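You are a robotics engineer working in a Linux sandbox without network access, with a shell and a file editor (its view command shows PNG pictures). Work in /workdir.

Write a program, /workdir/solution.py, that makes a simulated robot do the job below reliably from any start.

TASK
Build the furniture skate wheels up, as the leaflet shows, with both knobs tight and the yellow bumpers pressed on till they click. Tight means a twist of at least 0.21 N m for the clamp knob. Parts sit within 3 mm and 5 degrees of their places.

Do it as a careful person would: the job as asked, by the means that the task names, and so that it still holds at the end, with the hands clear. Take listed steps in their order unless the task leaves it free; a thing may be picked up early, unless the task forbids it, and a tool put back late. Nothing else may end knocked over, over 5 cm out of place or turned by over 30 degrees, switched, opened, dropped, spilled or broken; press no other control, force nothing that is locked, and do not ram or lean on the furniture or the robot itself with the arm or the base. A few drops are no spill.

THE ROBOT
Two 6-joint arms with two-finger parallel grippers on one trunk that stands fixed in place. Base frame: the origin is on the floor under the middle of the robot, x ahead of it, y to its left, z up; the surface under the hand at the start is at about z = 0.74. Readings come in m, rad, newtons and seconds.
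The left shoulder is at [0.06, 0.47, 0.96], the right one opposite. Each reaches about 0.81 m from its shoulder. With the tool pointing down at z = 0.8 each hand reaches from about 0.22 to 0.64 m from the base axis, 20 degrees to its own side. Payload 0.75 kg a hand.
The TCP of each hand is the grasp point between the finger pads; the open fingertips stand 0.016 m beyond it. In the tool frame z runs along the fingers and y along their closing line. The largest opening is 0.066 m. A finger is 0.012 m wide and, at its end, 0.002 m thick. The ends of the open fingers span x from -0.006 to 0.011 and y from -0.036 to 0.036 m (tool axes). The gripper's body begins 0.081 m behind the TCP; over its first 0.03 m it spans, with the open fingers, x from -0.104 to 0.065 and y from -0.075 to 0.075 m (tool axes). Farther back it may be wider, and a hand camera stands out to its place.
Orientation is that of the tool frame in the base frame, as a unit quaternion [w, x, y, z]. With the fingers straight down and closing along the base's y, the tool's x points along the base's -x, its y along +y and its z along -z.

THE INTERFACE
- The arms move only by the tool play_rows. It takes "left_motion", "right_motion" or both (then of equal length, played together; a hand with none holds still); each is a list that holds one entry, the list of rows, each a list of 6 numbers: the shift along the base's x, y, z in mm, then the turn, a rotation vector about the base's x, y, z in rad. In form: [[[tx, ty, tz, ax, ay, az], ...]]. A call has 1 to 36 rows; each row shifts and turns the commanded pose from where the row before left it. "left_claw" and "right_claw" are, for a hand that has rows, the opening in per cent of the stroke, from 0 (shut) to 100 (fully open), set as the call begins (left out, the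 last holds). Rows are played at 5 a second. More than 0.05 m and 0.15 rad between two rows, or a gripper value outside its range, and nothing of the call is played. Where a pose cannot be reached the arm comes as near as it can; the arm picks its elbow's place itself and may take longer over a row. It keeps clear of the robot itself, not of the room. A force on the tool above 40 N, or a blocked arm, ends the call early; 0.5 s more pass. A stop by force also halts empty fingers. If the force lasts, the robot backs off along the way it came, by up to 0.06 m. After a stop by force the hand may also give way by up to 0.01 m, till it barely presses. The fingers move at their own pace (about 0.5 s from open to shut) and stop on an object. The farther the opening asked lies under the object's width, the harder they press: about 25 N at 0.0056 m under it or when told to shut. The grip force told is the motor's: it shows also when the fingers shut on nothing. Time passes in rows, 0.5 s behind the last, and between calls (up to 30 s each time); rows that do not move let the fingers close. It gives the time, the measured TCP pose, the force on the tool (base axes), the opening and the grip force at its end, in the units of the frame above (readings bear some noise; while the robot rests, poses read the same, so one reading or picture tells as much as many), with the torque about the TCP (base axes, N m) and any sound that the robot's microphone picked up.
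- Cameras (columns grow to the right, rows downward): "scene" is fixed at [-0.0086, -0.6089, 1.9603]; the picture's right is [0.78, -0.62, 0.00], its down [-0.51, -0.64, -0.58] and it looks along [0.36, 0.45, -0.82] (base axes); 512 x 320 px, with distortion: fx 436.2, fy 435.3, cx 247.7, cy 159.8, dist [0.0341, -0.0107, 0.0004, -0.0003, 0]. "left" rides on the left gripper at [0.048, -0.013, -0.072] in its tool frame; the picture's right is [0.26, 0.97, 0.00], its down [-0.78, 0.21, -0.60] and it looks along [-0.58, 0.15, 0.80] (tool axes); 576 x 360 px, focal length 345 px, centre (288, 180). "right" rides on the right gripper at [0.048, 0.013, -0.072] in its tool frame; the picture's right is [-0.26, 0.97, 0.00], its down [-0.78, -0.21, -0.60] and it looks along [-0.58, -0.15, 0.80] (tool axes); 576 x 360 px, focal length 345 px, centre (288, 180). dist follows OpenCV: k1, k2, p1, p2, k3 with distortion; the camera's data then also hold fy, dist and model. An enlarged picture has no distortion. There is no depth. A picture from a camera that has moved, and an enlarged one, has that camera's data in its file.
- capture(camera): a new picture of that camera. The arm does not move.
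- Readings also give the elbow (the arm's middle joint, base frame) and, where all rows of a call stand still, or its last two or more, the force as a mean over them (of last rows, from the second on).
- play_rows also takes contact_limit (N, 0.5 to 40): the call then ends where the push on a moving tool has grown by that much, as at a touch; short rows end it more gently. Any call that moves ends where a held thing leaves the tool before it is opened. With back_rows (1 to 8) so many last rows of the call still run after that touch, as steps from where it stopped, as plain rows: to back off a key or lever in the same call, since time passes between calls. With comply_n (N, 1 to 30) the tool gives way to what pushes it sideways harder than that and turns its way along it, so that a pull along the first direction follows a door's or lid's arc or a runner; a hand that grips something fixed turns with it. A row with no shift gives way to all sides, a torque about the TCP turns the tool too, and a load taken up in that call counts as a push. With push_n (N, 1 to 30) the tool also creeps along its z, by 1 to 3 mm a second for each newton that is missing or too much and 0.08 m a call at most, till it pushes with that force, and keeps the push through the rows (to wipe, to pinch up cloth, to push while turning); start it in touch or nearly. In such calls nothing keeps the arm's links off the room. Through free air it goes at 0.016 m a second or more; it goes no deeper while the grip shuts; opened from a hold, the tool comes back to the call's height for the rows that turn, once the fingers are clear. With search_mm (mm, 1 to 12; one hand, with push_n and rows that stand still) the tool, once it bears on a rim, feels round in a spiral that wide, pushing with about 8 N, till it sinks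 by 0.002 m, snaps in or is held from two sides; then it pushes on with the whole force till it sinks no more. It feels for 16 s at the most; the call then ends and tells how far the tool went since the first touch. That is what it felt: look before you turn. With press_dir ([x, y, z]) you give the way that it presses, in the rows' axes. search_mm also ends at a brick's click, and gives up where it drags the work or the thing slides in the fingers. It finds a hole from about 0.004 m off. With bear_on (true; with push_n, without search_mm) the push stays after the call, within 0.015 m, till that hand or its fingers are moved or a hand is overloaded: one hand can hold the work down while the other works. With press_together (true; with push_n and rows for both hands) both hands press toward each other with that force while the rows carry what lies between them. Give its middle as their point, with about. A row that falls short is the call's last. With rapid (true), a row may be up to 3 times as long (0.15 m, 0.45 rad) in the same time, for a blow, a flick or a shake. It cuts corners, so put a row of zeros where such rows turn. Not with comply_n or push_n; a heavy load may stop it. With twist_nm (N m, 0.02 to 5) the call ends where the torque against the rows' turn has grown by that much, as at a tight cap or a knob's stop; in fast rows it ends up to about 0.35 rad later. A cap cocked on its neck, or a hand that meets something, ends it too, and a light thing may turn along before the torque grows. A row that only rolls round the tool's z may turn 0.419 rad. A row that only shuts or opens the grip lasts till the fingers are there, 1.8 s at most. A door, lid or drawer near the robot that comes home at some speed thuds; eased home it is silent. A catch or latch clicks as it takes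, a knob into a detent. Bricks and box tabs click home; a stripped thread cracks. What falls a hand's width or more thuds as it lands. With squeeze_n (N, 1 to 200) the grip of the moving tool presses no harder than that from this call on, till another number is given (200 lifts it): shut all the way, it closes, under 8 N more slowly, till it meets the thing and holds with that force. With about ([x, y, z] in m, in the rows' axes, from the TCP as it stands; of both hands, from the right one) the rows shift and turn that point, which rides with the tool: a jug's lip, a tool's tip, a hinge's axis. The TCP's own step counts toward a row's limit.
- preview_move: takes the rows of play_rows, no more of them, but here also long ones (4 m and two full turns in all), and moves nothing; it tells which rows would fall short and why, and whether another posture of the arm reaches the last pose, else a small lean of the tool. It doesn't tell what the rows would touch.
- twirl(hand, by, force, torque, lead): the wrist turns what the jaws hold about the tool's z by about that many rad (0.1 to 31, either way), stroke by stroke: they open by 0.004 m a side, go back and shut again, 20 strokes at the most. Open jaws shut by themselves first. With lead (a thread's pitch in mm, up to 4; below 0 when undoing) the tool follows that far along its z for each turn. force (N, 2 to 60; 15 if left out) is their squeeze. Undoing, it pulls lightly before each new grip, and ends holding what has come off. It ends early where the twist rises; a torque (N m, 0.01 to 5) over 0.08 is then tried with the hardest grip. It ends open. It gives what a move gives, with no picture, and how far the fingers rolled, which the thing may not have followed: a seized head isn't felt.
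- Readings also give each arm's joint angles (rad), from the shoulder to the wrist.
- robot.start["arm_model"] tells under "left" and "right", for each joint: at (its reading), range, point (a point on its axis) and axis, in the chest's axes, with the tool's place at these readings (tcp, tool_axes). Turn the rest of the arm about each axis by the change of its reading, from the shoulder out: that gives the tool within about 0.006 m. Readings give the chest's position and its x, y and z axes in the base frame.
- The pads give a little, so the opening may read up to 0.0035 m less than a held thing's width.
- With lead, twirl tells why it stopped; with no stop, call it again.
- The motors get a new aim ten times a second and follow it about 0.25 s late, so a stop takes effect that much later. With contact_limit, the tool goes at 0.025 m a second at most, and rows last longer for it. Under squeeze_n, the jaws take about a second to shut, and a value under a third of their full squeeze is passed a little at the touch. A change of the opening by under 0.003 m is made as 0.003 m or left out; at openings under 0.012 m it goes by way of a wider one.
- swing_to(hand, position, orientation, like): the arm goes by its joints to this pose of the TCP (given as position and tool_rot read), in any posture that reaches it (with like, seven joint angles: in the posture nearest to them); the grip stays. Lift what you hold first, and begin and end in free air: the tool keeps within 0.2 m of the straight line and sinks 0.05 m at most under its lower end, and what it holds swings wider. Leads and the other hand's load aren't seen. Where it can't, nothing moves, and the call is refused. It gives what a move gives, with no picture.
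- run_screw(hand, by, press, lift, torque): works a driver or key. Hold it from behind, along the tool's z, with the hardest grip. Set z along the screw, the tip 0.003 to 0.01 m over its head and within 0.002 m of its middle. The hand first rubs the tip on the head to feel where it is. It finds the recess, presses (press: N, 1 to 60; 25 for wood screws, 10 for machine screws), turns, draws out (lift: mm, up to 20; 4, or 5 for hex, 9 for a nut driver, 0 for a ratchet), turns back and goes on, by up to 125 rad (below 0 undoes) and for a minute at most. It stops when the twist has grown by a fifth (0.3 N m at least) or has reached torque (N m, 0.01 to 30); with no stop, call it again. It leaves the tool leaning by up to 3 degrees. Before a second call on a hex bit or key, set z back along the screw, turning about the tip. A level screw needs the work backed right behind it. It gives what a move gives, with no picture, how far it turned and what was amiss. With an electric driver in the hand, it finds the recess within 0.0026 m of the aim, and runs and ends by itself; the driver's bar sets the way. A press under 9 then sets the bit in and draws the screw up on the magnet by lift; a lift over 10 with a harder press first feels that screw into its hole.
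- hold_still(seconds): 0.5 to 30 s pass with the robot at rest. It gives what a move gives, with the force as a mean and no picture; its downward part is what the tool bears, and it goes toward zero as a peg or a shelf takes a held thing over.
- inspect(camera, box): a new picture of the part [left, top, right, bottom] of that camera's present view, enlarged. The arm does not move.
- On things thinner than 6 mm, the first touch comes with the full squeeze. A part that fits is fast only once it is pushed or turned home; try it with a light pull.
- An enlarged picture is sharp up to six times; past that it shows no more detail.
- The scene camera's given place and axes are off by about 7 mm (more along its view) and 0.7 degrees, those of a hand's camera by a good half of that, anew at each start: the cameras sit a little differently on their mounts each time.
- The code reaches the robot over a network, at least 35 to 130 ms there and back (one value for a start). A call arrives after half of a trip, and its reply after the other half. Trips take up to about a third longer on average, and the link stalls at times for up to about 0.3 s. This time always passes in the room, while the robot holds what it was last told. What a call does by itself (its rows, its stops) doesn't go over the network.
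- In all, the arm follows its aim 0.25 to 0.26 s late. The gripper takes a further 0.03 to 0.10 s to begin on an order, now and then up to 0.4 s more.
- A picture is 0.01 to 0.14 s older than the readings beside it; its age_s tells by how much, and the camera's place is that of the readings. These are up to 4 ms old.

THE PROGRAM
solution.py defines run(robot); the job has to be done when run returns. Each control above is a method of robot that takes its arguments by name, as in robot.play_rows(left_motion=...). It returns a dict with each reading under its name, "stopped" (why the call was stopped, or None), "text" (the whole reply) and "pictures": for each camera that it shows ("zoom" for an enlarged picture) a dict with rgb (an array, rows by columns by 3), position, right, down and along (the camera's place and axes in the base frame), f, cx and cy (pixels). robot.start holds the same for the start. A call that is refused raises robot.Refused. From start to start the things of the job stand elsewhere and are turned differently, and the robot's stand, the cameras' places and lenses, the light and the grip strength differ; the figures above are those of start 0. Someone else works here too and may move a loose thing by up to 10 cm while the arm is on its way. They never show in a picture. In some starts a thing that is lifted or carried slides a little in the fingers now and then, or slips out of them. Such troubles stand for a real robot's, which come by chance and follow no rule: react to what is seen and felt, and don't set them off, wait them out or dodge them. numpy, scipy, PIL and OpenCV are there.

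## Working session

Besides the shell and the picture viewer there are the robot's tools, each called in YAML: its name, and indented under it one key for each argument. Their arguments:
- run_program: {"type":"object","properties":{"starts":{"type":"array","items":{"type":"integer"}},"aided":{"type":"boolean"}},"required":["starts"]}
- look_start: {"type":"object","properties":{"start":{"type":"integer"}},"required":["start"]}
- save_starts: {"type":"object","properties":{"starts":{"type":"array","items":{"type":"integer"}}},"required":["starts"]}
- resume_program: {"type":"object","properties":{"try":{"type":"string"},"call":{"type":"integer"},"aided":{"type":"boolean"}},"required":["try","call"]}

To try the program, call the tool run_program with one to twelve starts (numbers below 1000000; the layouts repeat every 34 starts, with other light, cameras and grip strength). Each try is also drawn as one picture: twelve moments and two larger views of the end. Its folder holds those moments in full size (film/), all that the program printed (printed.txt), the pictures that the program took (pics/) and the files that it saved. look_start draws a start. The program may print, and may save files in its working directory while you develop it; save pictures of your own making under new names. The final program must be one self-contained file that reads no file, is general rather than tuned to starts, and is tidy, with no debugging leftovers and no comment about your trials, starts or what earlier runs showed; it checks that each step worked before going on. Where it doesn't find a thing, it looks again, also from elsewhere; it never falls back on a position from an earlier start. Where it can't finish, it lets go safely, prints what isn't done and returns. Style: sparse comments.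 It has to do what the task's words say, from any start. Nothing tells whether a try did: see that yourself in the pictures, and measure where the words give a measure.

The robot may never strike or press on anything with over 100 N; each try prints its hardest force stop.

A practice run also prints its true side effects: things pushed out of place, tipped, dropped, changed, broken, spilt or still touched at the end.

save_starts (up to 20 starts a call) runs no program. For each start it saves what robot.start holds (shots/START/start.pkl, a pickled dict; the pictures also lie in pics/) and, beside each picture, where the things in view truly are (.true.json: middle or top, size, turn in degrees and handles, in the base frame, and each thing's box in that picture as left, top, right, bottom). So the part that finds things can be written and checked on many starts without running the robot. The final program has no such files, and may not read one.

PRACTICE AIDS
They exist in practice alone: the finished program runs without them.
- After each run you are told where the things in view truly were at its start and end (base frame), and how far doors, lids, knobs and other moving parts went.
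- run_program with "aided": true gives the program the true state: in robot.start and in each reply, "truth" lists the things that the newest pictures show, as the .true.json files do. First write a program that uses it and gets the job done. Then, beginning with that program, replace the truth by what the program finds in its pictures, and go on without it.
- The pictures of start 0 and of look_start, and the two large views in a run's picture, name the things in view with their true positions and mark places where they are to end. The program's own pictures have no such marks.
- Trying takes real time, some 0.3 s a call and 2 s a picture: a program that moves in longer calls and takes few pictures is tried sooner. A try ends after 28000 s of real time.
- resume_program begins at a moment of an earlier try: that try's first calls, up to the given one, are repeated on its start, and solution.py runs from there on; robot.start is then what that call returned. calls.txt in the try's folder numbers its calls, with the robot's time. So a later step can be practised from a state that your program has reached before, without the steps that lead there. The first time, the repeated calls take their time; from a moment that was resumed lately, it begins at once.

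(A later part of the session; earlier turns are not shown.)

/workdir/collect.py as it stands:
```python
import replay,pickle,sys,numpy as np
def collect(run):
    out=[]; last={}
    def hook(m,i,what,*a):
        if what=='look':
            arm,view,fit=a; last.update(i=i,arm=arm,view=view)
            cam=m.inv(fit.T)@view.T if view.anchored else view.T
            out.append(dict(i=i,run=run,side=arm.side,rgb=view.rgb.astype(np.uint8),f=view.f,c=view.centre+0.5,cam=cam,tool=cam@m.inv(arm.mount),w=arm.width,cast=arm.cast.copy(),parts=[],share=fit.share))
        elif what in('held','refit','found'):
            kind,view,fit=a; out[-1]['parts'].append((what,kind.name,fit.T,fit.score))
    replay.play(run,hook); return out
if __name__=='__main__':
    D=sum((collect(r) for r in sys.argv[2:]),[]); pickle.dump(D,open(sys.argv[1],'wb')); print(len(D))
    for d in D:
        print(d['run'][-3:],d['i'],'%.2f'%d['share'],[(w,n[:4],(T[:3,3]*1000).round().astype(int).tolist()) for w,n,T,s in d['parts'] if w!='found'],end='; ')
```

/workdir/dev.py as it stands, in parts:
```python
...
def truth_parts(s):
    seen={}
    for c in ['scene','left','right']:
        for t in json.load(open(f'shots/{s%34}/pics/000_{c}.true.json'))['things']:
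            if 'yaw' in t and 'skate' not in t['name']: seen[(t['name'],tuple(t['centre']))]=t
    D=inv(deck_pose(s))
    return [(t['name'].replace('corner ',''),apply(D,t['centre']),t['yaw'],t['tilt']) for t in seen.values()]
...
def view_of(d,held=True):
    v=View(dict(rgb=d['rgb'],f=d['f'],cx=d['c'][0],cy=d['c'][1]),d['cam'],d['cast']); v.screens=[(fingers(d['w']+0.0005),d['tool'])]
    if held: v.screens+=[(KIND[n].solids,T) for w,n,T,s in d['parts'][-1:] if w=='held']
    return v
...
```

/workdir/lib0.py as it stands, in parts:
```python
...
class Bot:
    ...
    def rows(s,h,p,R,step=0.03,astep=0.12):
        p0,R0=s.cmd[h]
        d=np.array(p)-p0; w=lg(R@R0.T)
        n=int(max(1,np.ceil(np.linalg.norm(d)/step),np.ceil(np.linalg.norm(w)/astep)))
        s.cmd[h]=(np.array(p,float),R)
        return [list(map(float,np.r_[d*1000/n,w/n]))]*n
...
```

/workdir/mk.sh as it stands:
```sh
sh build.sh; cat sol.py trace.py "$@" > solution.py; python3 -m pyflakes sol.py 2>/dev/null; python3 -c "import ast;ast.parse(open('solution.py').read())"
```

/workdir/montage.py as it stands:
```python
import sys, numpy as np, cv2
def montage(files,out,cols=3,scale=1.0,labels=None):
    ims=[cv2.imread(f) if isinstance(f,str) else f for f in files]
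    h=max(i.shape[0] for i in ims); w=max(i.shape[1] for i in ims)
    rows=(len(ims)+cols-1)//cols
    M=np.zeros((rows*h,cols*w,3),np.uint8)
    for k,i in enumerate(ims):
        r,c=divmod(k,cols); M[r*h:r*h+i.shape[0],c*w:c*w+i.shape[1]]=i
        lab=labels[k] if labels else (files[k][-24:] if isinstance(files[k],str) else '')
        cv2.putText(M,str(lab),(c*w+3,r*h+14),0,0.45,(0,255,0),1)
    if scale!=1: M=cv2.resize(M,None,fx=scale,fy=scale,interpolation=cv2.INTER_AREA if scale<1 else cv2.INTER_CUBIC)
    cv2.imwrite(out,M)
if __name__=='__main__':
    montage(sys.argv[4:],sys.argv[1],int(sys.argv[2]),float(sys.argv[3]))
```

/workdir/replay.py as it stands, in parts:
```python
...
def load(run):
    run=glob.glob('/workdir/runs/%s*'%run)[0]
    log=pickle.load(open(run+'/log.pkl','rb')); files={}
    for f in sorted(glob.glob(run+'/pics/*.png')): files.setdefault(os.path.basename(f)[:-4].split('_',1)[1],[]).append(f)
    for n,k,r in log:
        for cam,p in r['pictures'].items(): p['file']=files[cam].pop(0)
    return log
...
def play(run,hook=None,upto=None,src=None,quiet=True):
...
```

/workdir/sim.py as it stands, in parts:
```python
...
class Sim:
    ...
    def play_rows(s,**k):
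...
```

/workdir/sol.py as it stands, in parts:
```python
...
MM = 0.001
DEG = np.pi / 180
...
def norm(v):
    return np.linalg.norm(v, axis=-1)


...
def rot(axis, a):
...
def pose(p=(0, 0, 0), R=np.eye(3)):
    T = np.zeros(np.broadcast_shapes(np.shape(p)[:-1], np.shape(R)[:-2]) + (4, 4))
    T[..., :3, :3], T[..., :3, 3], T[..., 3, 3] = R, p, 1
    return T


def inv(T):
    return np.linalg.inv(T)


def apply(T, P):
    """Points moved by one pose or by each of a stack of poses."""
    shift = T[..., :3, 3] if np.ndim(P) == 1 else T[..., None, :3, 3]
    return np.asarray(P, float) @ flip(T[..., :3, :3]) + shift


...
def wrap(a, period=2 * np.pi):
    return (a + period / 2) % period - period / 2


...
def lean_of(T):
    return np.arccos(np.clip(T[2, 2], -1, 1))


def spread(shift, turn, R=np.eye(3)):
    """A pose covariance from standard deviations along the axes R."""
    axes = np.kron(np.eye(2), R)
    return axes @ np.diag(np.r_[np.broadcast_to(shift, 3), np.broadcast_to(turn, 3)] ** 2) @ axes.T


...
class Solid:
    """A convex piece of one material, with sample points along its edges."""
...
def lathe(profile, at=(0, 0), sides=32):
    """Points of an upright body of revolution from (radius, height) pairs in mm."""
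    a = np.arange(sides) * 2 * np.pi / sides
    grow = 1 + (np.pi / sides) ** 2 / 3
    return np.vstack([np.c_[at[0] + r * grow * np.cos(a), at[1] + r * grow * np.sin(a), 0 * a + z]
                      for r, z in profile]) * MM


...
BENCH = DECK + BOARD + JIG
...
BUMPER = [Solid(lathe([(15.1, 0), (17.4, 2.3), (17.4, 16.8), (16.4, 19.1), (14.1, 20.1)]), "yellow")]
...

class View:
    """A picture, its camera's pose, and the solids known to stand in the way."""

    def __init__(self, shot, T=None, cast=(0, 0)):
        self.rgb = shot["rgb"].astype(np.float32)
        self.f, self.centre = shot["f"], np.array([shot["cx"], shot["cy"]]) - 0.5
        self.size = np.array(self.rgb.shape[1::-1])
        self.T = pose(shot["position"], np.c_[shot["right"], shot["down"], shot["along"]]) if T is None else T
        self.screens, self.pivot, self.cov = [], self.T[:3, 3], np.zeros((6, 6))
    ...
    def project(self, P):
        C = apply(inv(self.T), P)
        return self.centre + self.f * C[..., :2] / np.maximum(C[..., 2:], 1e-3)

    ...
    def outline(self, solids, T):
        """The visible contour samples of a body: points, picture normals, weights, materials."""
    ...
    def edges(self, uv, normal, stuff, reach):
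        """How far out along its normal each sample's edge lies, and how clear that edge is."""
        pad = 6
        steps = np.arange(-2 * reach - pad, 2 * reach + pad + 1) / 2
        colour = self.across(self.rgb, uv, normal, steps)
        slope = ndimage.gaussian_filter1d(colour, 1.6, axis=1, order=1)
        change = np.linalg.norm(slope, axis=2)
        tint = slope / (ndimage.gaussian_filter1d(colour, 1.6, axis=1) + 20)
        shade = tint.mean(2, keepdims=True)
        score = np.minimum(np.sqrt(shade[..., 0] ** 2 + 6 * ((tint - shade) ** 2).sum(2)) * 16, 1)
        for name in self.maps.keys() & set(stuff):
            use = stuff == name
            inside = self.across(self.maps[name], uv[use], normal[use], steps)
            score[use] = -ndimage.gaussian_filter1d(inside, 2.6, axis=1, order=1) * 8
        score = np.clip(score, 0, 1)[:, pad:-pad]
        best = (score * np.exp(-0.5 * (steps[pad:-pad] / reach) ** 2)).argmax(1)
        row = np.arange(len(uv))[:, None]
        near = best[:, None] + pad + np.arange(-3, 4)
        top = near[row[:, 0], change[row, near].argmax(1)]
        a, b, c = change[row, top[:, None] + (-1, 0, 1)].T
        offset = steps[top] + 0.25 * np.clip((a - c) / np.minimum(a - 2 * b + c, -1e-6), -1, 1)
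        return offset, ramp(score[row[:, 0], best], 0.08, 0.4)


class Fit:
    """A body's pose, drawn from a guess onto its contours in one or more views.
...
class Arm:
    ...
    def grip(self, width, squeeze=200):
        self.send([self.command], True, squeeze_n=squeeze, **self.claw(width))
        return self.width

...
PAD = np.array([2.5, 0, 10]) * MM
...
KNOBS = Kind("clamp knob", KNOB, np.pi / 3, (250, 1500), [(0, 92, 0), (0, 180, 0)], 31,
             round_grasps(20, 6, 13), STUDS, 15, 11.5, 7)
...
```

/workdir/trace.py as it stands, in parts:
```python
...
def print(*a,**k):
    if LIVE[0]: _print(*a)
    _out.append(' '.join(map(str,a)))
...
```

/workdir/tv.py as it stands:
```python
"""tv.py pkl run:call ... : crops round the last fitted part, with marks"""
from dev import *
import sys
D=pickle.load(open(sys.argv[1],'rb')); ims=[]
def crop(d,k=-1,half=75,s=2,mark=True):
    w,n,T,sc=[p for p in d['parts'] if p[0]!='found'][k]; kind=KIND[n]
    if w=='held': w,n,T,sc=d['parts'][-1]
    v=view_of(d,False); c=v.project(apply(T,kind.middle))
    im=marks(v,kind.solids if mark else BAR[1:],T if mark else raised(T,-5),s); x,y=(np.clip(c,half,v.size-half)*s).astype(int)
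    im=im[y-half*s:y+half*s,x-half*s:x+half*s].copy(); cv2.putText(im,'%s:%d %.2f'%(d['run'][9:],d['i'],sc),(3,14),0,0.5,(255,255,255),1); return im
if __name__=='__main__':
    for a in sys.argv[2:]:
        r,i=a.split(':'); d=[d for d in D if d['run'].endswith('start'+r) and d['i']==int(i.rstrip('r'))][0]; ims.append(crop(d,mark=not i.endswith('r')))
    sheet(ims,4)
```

View /workdir/v/m.png

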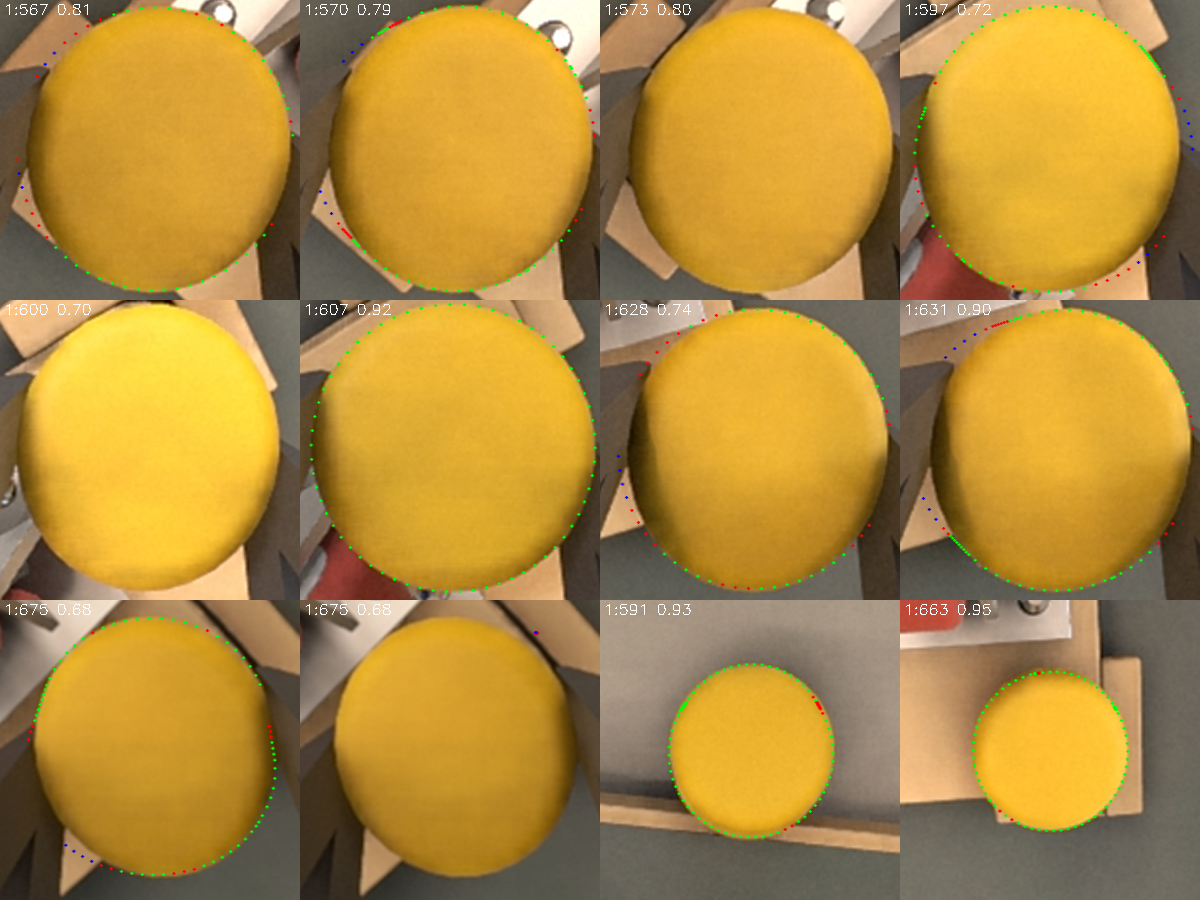

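```bash
cd /workdir; cat > t.py <<'E'
from dev import *
import replay
D=pickle.load(open('v/d014.pkl','rb'))
G={}
def hook(m,i,what,*a):
    if what=='look' and a[0].held and a[0].held.kind.name=='bumper':
        arm=a[0]; p=arm.held
        if not hasattr(p,'g0') or p.o0 is not p.origin: p.g0=p.grip.copy(); p.o0=p.origin; G[i]=p.g0
replay.play('014_start1',hook)
pickle.dump(G,open('v/g0.pkl','wb'))
for d in D:
    if d['run']=='014_start1' and d['i'] in G:
        v=view_of(d,False); T=d['tool']@G[d['i']]
        y=inv(T)[:3,:3]@d['tool'][:3,1]; T=T@pose(R=rot(2,np.arctan2(-y[0],y[1])))
        Q,n,w,st=v.outline(BUMPER,T); uv=v.project(apply(T,Q)); off,clear=v.edges(uv,n,st,20)
        off=off*norm(apply(T,Q)-v.T[:3,3])/v.f*1000; a=np.arctan2(Q[:,1],Q[:,0])/DEG
        A=np.c_[np.ones(len(a)),np.cos(a*DEG),np.sin(a*DEG)]; 
        print(d['i'],'w %.1f'%(d['w']*1000),'pad',(apply(inv(T)@d['tool'],PAD)*1000).round(0),' '.join('%4.1f'%np.median(off[abs(wrap(a-b,360))<11]) if (abs(wrap(a-b,360))<11).any() else '   -' for b in range(0,360,20)))
E
python3 t.py; python3 tv.py v/d014.pkl 1:163 1:176 1:238 1:238r 1:316 1:335r 1:356 1:368
```

```text
567 w 30.8 pad [ 0. -0. 11.] -0.3 -0.4 -0.8 -1.1 -1.1 -1.1 -1.0 -0.6 -0.2 -0.0 -0.3 -0.7 -1.3 -1.3 -1.5 -1.2 -0.7 -0.4
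597 w 30.9 pad [ 2. -0. 12.]  0.3  0.3  0.0 -0.3 -0.7 -1.2 -1.1 -0.2 -0.4 -0.9 -1.3 -1.6 -1.7 -1.6 -1.7 -1.5 -0.7 -0.2
628 w 30.8 pad [ 0. -0. 12.]  0.2 -0.1 -0.5 -1.0 -1.2 -1.2 -1.1 -0.8 -0.5 -0.4 -0.6 -0.9 -1.3 -1.2 -1.3 -1.1 -0.4 -0.1
675 w 30.9 pad [ 1. -0. 10.]  0.3 -0.0 -0.6 -1.2 -1.3 -1.4 -1.2 -0.9 -0.8 -0.4 -0.3 -0.9 -1.1 -1.2 -0.8 -0.8 -0.3  0.1
692 w 31.4 pad [-1.  0. 10.] -0.5 -0.8 -1.2 -1.5 -1.6 -1.0 -1.0 -0.6  0.1  0.2 -0.1 -0.5 -0.9 -0.9 -1.0 -1.1 -1.0 -0.6
711 w 30.9 pad [-1. -0. 11.] -1.0 -1.2 -1.6 -1.7 -1.8 -1.2 -0.7  0.2  0.4  0.9  0.5  0.1 -0.5 -0.5 -1.2 -1.5 -1.3 -1.1
730 w 30.7 pad [-1.  0. 10.] -0.2 -0.6 -1.1 -1.6 -1.8 -1.1 -1.2 -0.8 -0.2 -0.1 -0.3 -0.7 -0.9 -0.9 -0.8 -0.8 -0.5 -0.3
749 w 31.4 pad [-0.  0. 12.] -0.0 -0.4 -0.9 -1.3 -1.6 -1.1 -1.4 -1.1 -0.4 -0.1 -0.5 -0.8 -0.9 -0.8 -0.9 -1.0 -0.6 -0.2
767 w 31.4 pad [-1.  0. 11.] -0.3 -0.6 -1.0 -1.4 -1.7 -1.1 -1.1 -0.6 -0.1  0.2 -0.2 -0.5 -0.8 -0.8 -0.9 -1.1 -0.7 -0.4
803 w 30.7 pad [-0.  0. 10.] -0.2 -0.4 -0.8 -1.3 -1.5    - -1.3 -0.9 -0.7 -0.5 -0.5 -0.8 -1.2 -1.2 -1.4 -1.3 -0.8 -0.4
```

View /workdir/v/m.png

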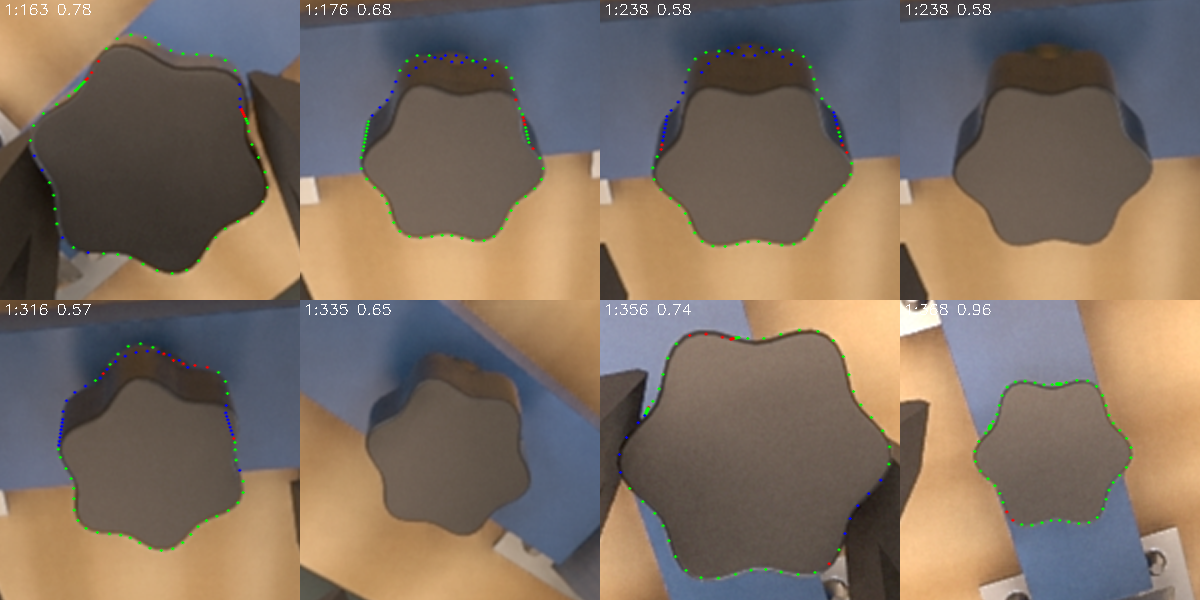

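```bash
cd /workdir; cat > cl.py <<'E'
"""cl.py run a b: calls with duration, rows, options, true-ish pose change"""
import replay,sys,numpy as np
log=replay.load(sys.argv[1]); t=0
for i,(n,k,r) in enumerate(log):
    dt=r.get('time',t)-t; t=r.get('time',t)
    if int(sys.argv[2])<=i<=int(sys.argv[3]):
        h='left' if 'left_motion' in k else 'right'; rows=np.array(k.get(h+'_motion',[[[0]*6]])[0])
        print(i,n[:4],'%.1fs'%dt,len(rows),rows.sum(0).round(2).tolist() if n=='play_rows' else '',{a[-5:]:round(b,2) for a,b in k.items() if isinstance(b,(int,float))},*([np.round(np.array(r[h+'_position'])*1000).astype(int),'F',r[h+'_force'],'M',r[h+'_wrist_torque'],'w',r[h+'_gripper_width'],(r['stopped'] or '')[:50]] if n=='play_rows' else []))
E
python3 cl.py 014_start1 195 205 | cut -c1-200; python3 cl.py 014_start5 467 478 | cut -c1-220; grep -E '^(46[0-9]|47[0-9]|48[0-5]) ' runs/014_start5/trace.txt | grep -v look | cut -c1-140 | head -14
```

```text
195 capt 0.0s 1  {}
196 play 1.7s 3 [-1.51, -0.21, -3.44, 0.01, -0.01, -0.0] {} [ 534 -102  828] F [25.2, 18.7, -3.1] M [-0.19, 0.14, 0.05] w 0.0461 
197 play 1.1s 2 [0.4, 0.26, -1.62, 0.0, -0.0, -0.0] {} [ 534 -102  827] F [24.3, 18.1, -2.6] M [-0.24, 0.13, 0.03] w 0.0461 
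198 play 1.9s 1 [0.0, 0.0, 0.0, 0.0, 0.0, 0.0] {'eze_n': 10, '_claw': 0.0} [ 534 -102  828] F [2.6, 2.7, -1.6] M [0.14, 0.02, 0.01] w 0.03 
199 play 4.0s 17 [-0.89, -3.12, -16.0, 0.06, 0.05, -2.09] {'st_nm': 0.15} [ 535 -104  827] F [-17.6, -14.6, -0.8] M [0.36, -0.21, 0.04] w 0.03 
200 play 1.0s 1 [0.0, 0.0, 0.0, 0.0, 0.0, 0.0] {'eze_n': 200, '_claw': 69.7} [ 536 -104  825] F [9.9, 8.5, 1.2] M [-0.06, 0.23, 0.0] w 0.0461 
201 play 4.2s 18 [-0.06, 1.94, 23.47, -0.07, -0.05, 2.09] {} [ 534 -101  851] F [-19.2, -13.8, -0.3] M [0.04, -0.29, -0.01] w 0.0461 
202 play 1.5s 4 [-1.3, -1.99, -25.06, -0.0, 0.01, -0.0] {} [ 536 -102  832] F [2.6, 1.8, 4.8] M [-0.18, 0.12, 0.08] w 0.0461 
203 play 1.0s 2 [-2.2, 2.18, -5.81, -0.0, 0.0, 0.01] {} [ 535 -102  826] F [2.2, 2.1, 3.5] M [-0.2, 0.09, 0.04] w 0.0461 
204 play 2.2s 1 [0.0, 0.0, 0.0, 0.0, 0.0, 0.0] {'eze_n': 10, '_claw': 0.0} [ 534 -102  821] F [-0.2, -0.3, 2.9] M [-0.19, 0.2, -0.04] w 0.03 
205 play 4.4s 17 [3.24, -2.4, 1.98, 0.07, 0.04, -2.1] {'st_nm': 0.15} [ 535 -103  821] F [-20.8, -16.7, -0.6] M [0.27, -0.17, 0.04] w 0.03 
467 capt 0.0s 1  {}
468 play 2.1s 4 [15.44, -2.68, -60.31, -0.01, -0.01, 0.0] {} [529  24 834] F [-11.4, 10.8, 2.5] M [0.17, 0.28, 0.12] w 0.0488 
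469 play 1.1s 2 [0.92, 0.27, -6.0, -0.0, -0.0, 0.0] {} [532  22 828] F [1.6, -1.8, 3.2] M [0.15, 0.23, 0.09] w 0.0488 
470 play 0.9s 2 [-0.95, 1.63, -4.91, 0.01, 0.01, 0.0] {} [532  24 826] F [1.7, -3.1, 3.8] M [0.1, 0.24, 0.06] w 0.0488 
471 play 1.0s 2 [-2.72, -1.2, -2.71, 0.0, 0.0, -0.0] {} [531  25 823] F [-0.5, 0.2, 1.9] M [-0.04, -0.16, -0.12] w 0.0488 
472 play 1.5s 1 [0.0, 0.0, 0.0, 0.0, 0.0, 0.0] {'eze_n': 200, '_claw': 0.0} [531  25 823] F [-6.1, 6.6, 3.4] M [-0.09, -0.22, -0.04] w 0.03 
473 play 1.3s 4 [2.84, -4.11, 46.39, -0.03, -0.02, -0.01] {} [528  24 828] F [11.3, -11.5, -18.0] M [0.01, -0.39, -0.07] w 0.03 
474 play 1.4s 4 [0.74, 3.1, 13.52, 0.0, -0.03, -0.11] {} [527  25 830] F [-3.5, 5.9, -9.2] M [-0.23, -0.18, -0.06] w 0.03 stopped in row 4 (left hand): the force on the too
475 hold 1.5s 1  {'conds': 1.0}
476 play 1.2s 4 [5.47, 0.63, 15.35, -0.06, -0.04, 0.07] {} [525  25 831] F [3.0, -1.2, -5.0] M [0.19, 0.3, 0.03] w 0.03 stopped in row 4 (left hand): the force on the too
477 play 2.2s 8 [14.73, 167.13, 150.86, -0.09, -0.17, 0.33] {'_claw': 100.0} [540 187 981] F [12.3, -8.3, -0.1] M [0.02, 0.21, 0.07] w 0.066 
478 capt 0.0s 1  {}
460 743.5   stroke miss [1.5 1.9 2.4 -0.6 -0.6 0.8] F [-16.8, 12.0, 0.6] M [-0.08, -0.45, 0.09] w 29.8 roll -0.09
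463 747.0   refit clamp knob sc 0.56 n 30 shown 0.94 at [-0.8 84.0 20.1] yaw -25 lean 1.6 x [1.4 -0.4 -3.0 0.2 -3.6 -2.0]
465 749.8 PLAN clamp knob [0.0 85.0 15.0] left cost 0.7 from [-3.4 84.3 23.1]  lean 28 q [-47  54  53  13  49 146] -> lean 30 q [-46  53  58
467 756.1   refit clamp knob sc 0.67 n 34 shown 1.00 at [-1.1 86.3 22.6] yaw -26 lean 1.8 x [2.2 2.1 -0.5 -0.3 -0.3 -2.3]
471 761.2   eased miss [-0.3 -0.1 0.0 0.6 0.7 0.1] F [-0.5, 0.2, 1.9] M [-0.04, -0.16, -0.12] w 48.8 roll -0.12
472 762.7   width 0.03
474 ! stopped in row 4 (left hand): the force on the tool passed its limit at 40 N (the readings are from after the stop); the commanded pos
476 ! stopped in row 4 (left hand): the force on the tool passed its limit at 40 N (the readings are from after the stop); the commanded pos
478 770.3   found clamp knob sc 0.62 n 12 shown 0.91 at [-64.3 90.0 17.0] yaw 97 lean 92.7 x [-1.2 -4.3 0.1 -0.8 0.1 -23.0]
478 770.3   found clamp knob sc 0.61 n 18 shown 1.00 at [65.0 97.8 27.2] yaw 92 lean 111.6 x [0.2 3.0 -1.0 -19.4 2.8 10.1]
478 770.3   found bumper sc 0.65 n 21 shown 1.00 at [-141.4 241.6 -3.8] yaw -9 lean 87.9 x [-4.2 0.2 0.1 -0.4 -2.0 10.8]
478 770.3   found bumper sc 0.98 n 35 shown 1.00 at [-49.6 334.8 -21.1] yaw -0 lean 0.3 x [-1.3 -0.3 -0.1 -0.0 0.3 -0.5]
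478 770.3 PLAN clamp knob [0.0 85.0 15.0] left cost 4.6 from [65.0 97.8 27.2]  lean 53 q [-27  62  54 -64  43 101] -> lean 60 q [-32  52  75
480 776.3   refit clamp knob sc 0.33 n 20 shown 1.00 at [63.3 103.7 26.5] yaw 93 lean 111.3 x [-2.4 5.9 -0.6 0.3 -0.8 2.4]
```

```bash
cd /workdir; for s in 1 5 9; do echo == $s; n=$(grep -n 'PLAN bumper' runs/014_start$s/trace.txt | head -1 | cut -d: -f1); head -${n:-9999} runs/014_start$s/trace.txt | awk '/PLAN/{if(o)print o; o=$1" "$4" "$5; h=0} /part off/{o=o" H"} /  step/{last=$(NF-2)} /width/{o=o" w"$NF} /held/{o=o" "$6$7} /^[a-z]/{o=o" <"substr($0,length($0)-10)">"} END{print o}' | sed 's/sc0//g; s/n//g' | cut -c1-150; done; grep -B4 -A3 'no longer' runs/014_start5/trace.txt | cut -c1-150 | head -12
```

```text
== 1
19 castor [64.0 w0.0486 0.90 0.88 H
41 castor [-64.0 w0.0487 0.89 0.92 H
63 castor [64.0 w0.0489 0.86 0.87 H
83 castor [-64.0 w0.0482 0.91 0.91 H
106 keeper bar w0.0312 .91 .91 H
130 keeper bar w0.0312 .96 .97 H
153 clamp kob w0.0301 .78 .78 H <ff its stud> <ff its stud> <ff its stud>
335 clamp kob w0.0294 .82 .81 H .74 .69 H <ff its stud> <ff its stud> <ff its stud>
559 bumper [87.0
== 5
17 castor [64.0 w0.0488 0.81 0.94 H
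38 castor [-64.0 w0.0488 0.82 0.89 H
59 castor [64.0 w0.0488 0.88 0.87 H
82 castor [-64.0 w0.0486 0.82 0.85 H
102 keeper bar w0.0312 .92 .94 H
128 keeper bar w0.0312 .94 .96 H
155 clamp kob w0.03 .73 .74 H .76 H .76 H
279 clamp kob w0.03 .89 .85 H <ff its stud> <ff its stud> <ff its stud> <ff its stud> <ff its stud> <ff its stud> <ff its stud> <ff its stud> <ff its 
465 clamp kob w0.03 <easured oe> <easured oe>
478 clamp kob <here it was> <ff its stud> <ff its stud> <ff its stud> <ff its stud>
== 9
19 castor [64.0 w0.0486 0.89 0.88 H
39 castor [-64.0 w0.0486 0.91 0.91 H
62 castor [64.0 w0.0488 0.85 0.86 H
85 castor [-64.0 w0.0483 0.84 0.91 H
107 keeper bar w0.0312 .96 .99 H
131 keeper bar w0.0312 .97 .95 H .96 H
158 clamp kob w0.0294 .75 .80 H <ff its stud> <ff its stud> <ff its stud> <ff its stud> <ff its stud> <ff its stud> <ff its stud> <ff its stud> <ff it
478 770.3   found bumper sc 0.98 n 35 shown 1.00 at [-49.6 334.8 -21.1] yaw -0 lean 0.3 x [-1.3 -0.3 -0.1 -0.0 0.3 -0.5]
478 770.3 PLAN clamp knob [0.0 85.0 15.0] left cost 4.6 from [65.0 97.8 27.2]  lean 53 q [-27  62  54 -64  43 101] -> lean 60 q [-32  52  75 -92  37 -
480 776.3 look left share 0.68 n 200 x [-2.8 -2.4 0.8 0.2 0.1 0.2] sd [0.3 0.3 0.2 0.1 0.1 0.1]
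480 776.3   refit clamp knob sc 0.33 n 20 shown 1.00 at [63.3 103.7 26.5] yaw 93 lean 111.3 x [-2.4 5.9 -0.6 0.3 -0.8 2.4]
clamp knob: it is no longer where it was
485 789.5   step [-0.1 -1.1 -7.4] asked 7.3
486 790.4   step [1.5 -0.6 -0.4] asked 3.3
487 791.4   step [1.5 -0.4 3.5] asked -0.7
```

```bash
cd /workdir; python3 - <<'E'
s=open('src/c_vision.py').read()
s=s.replace("""            score[use] = -ndimage.gaussian_filter1d(inside, 2.6, axis=1, order=1) * 8
""","""            plain = GLOSS * score[use] if name == "black" else 0
            score[use] = np.maximum(-ndimage.gaussian_filter1d(inside, 2.6, axis=1, order=1) * 8, plain)
""").replace("class View:","GLOSS = 0.0\n\n\nclass View:")
open('src/c_vision.py','w').write(s)
E
sh mk.sh; python3 collect.py v/d013.pkl 013_start3 013_start4 013_start5 > /dev/null; cat > t.py <<'E'
from dev import *
import sol
D=pickle.load(open('v/d014.pkl','rb'))+pickle.load(open('v/d013.pkl','rb'))
items=[]
for d in D:
    for w,n,T,sc in d['parts']:
        if n=='clamp knob' and sc>0.3:
            s=int(d['run'].split('start')[1]); p=T[:3,3]
            true=[c for nm,c,y,t in truth_parts(s) if nm==n]
            on=norm(abs(p[:2])-(0,0.085))<0.012; real=lean_of(T)<0.3 and (on or min(norm((c-p)[:2]) for c in true)<0.008)
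            items.append(('ghost' if not real else w if w!='refit' else 'stud' if on else 'loose',d,T))
pickle.dump([(g,D.index(d) if 0 else (d['run'],d['i']),T) for g,d,T in items],open('v/k.pkl','wb'))
def mk(cre,hub): return [Solid(lathe([(13.2,12.5),(13.2,26)],sides=48),'black',warp=lobed,creases=cre),Solid(lathe([(10.5,0),(10.5,12.5)]),hub)]
V=[(g,view_of(d,False),T) for g,d,T in items]
for g,v,T in V: v.screens.append(([s for s in BENCH if s.bulky],np.eye(4)))
for gl,cre,hub in((0,False,'yellow'),(1,False,''),(1,True,''),(0.6,True,''),(0,True,'')):
    sol.GLOSS=gl; S=mk(cre,hub); R={}
    for g,v,T in V:
        f=Fit([v],S,T,spread(2*MM,np.array([1.5,1.5,10])*DEG),apply(T,KNOBS.middle),(5,3,2)); R.setdefault(g,[]).append(f.share)
    print(gl,cre,hub,' | '.join('%s %d %s'%(g,len(x),np.percentile(x,[0,20,50,100]).round(2)) for g,x in sorted(R.items())))
E
python3 t.py
```

```text
0 False yellow found 14 [0.65 0.68 0.77 1.  ] | ghost 52 [0.25 0.32 0.37 0.73] | held 14 [0.71 0.75 0.78 0.9 ] | loose 5 [0.79 0.84 0.9  1.  ] | stud 78 [0.49 0.56 0.62 0.98]
1 False  found 14 [0.67 0.78 0.83 1.  ] | ghost 52 [0.31 0.45 0.52 0.87] | held 14 [0.83 0.84 0.88 0.96] | loose 5 [0.84 0.85 0.92 1.  ] | stud 78 [0.68 0.78 0.84 1.  ]
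1 True  found 14 [0.78 0.83 0.85 1.  ] | ghost 52 [0.28 0.42 0.48 0.79] | held 14 [0.83 0.87 0.89 0.96] | loose 5 [0.81 0.85 0.93 1.  ] | stud 78 [0.7  0.8  0.84 1.  ]
0.6 True  found 14 [0.79 0.83 0.86 1.  ] | ghost 52 [0.27 0.4  0.48 0.77] | held 14 [0.86 0.87 0.89 0.98] | loose 5 [0.83 0.85 0.88 1.  ] | stud 78 [0.69 0.8  0.84 1.  ]
0 True  found 14 [0.79 0.83 0.85 1.  ] | ghost 52 [0.28 0.35 0.45 0.76] | held 14 [0.77 0.77 0.8  0.91] | loose 5 [0.82 0.83 0.88 1.  ] | stud 78 [0.63 0.7  0.73 0.98]
```

```bash
cd /workdir; python3 cl.py 014_start5 275 277 | cut -c1-150; cat > solution.py <<'E'
import numpy as np
def run(robot):
    def go(rows,**k):
        r=robot.play_rows(right_motion=[rows],**k)
        if r.get('heard') or r['stopped']: print('!!',r.get('heard'),(r['stopped'] or '')[:60])
        return r
    print(robot.start['right_joint angles'])
    for rep in range(4):
        out=[]
        if rep:
            go([[0]*6],right_claw=70); go([[0,0,0,0,0,0.131]]*8); go([[0]*6],right_claw=0)
        for i in range(12 if rep else 6):
            r=go([[0,0,0,0,0,-0.0873],[0]*6]); out.append('%.2f/%.1f'%(r['right_wrist_torque'][2],r['right_gripper_width']*1000))
        print(' '.join(out))
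    go([[0]*6],right_claw=70); go([[0,0,20,0,0,0]]*3)
E
```

```text
275 play 0.7s 1 [-0.15, -0.09, -0.0, 0.0, 0.0, -0.05] {} [ 537 -159  816] F [-13.3, -9.2, -9.2] M [0.13, -0.24, 0.41] w 0.0294 
276 play 0.8s 1 [-0.16, -0.08, -0.0, 0.0, 0.0, -0.05] {} [ 537 -159  816] F [-11.8, -7.3, -9.3] M [0.09, -0.25, 0.46] w 0.0294 
277 play 0.9s 1 [0.0, 0.0, 0.0, 0.0, 0.0, 0.0] {'eze_n': 200, '_claw': 69.7} [ 540 -157  820] F [15.4, 9.4, -3.1] M [-0.06, 0.27, -0.01] w 0.0464 
```

resume_program:
  try: "014_start5"
  call: 276

```text
start 5: the program ran to its end; ended at 521 s after 53 calls; force stops 0; side effects: none; picture: runs/015_start5/film.png
truly, at the start (base frame, m): castor middle [0.52, 0.165, 0.775], turned -90.0 degrees; castor middle [0.63, 0.165, 0.775], turned -90.0 degrees; castor middle [0.52, -0.305, 0.775], turned -90.0 degrees; castor middle [0.63, -0.305, 0.775], turned -90.0 degrees; keeper bar middle [0.663, 0.233, 0.76], turned -86.0 degrees; keeper bar middle [0.647, -0.489, 0.76], turned -47.0 degrees; corner bumper middle [0.4, 0.17, 0.764], turned 147.0 degrees; corner bumper middle [0.485, 0.265, 0.764], turned 108.0 degrees; corner bumper middle [0.347, -0.317, 0.75], turned 29.0 degrees; corner bumper middle [0.405, -0.439, 0.764], turned -102.0 degrees; clamp knob middle [0.533, 0.359, 0.767], turned -115.0 degrees; clamp knob middle [0.512, -0.483, 0.767], turned -163.0 degrees; castor wheel middle [0.52, -0.305, 0.788], turned to -0.0 degrees (shut 0.0, open 360.0); castor wheel middle [0.52, 0.165, 0.788], turned to 0.0 degrees (shut 0.0, open 360.0); skate deck middle [0.535, -0.07, 0.777], turned -90.0 degrees; castor wheel middle [0.63, -0.305, 0.788], turned to -0.0 degrees (shut 0.0, open 360.0)
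truly, at the end (base frame, m): castor middle [0.469, 0.013, 0.796], turned -91.0 degrees; castor middle [0.596, 0.012, 0.796], turned -91.0 degrees; castor middle [0.595, -0.157, 0.796], turned -90.0 degrees; castor middle [0.467, -0.156, 0.796], turned -90.0 degrees; keeper bar middle [0.533, 0.013, 0.784], turned -90.0 degrees; keeper bar middle [0.532, -0.156, 0.784], turned -91.0 degrees; corner bumper middle [0.398, 0.169, 0.764], turned 146.0 degrees; corner bumper middle [0.484, 0.264, 0.764], turned 108.0 degrees; corner bumper middle [0.347, -0.317, 0.75], turned 29.0 degrees; corner bumper middle [0.401, -0.44, 0.764], turned -102.0 degrees; clamp knob middle [0.532, 0.357, 0.767], turned -115.0 degrees; clamp knob middle [0.531, -0.157, 0.803], turned 158.0 degrees; castor wheel middle [0.595, -0.157, 0.809], turned to -1.5 degrees (shut 0.0, open 360.0); castor wheel middle [0.467, -0.156, 0.809], turned to -1.5 degrees (shut 0.0, open 360.0); skate deck middle [0.532, -0.072, 0.777], turned -91.0 degrees; skate job board middle [0.532, -0.072, 0.752], turned -90.0 degrees
truly, parts that move: castor wheel turns from 0 (shut) to 360 (open) degrees: -0 at the start, -0.7 to -0 on the way, -0.7 at the end; castor wheel turns from 0 (shut) to 360 (open) degrees: 0 at the start, 0 to 0.9 on the way, 0.9 at the end; castor wheel turns from 0 (shut) to 360 (open) degrees: -0 at the start, -0 to -0 on the way, -0 at the end; castor wheel turns from 0 (shut) to 360 (open) degrees: -0 at the start, -0 to -0 on the way, -0 at the end; castor wheel turns from 0 (shut) to 360 (open) degrees: -0.6 at the start, -0.6 to -0.6 on the way, -0.6 at the end; castor wheel turns from 0 (shut) to 360 (open) degrees: -1.2 at the start, -1.2 to -1.2 on the way, -1.2 at the end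; castor wheel turns from 0 (shut) to 360 (open) degrees: -1.2 at the start, -1.2 to -1.2 on the way, -1.2 at the end; castor wheel turns from 0 (shut) to 360 (open) degrees: -1.2 at the start, -1.2 to -1.2 on the way, -1.2 at the end
[0.572, 0.948, 0.0, 0.86, 0.017, 1.337, 1.323]
0.56/29.4 0.56/29.4 0.65/29.4 0.71/29.4 0.76/29.4 0.77/29.6
!! None stopped in row 2 (right hand): the held thing left the tool;
0.61/29.8 0.49/30.0 0.21/29.6 0.36/29.6 0.48/29.4 0.16/29.2 0.21/27.6 0.28/26.8 0.09/25.4 0.17/23.8 0.30/22.6 0.00/0.0
!! None stopped in row 2 (right hand): the held thing left the tool;
-0.03/0.0 -0.01/0.0 0.01/0.0 0.00/0.0 -0.01/0.0 0.01/0.0 0.03/0.0 0.03/0.0 0.01/0.0 0.03/0.0 0.00/0.0 0.02/0.0
0.03/0.0 0.03/0.0 -0.03/0.0 0.06/0.0 -0.02/0.0 0.02/0.0 0.01/0.0 -0.02/0.0 -0.02/0.0 0.03/0.0 0.04/0.0 0.00/0.0
```

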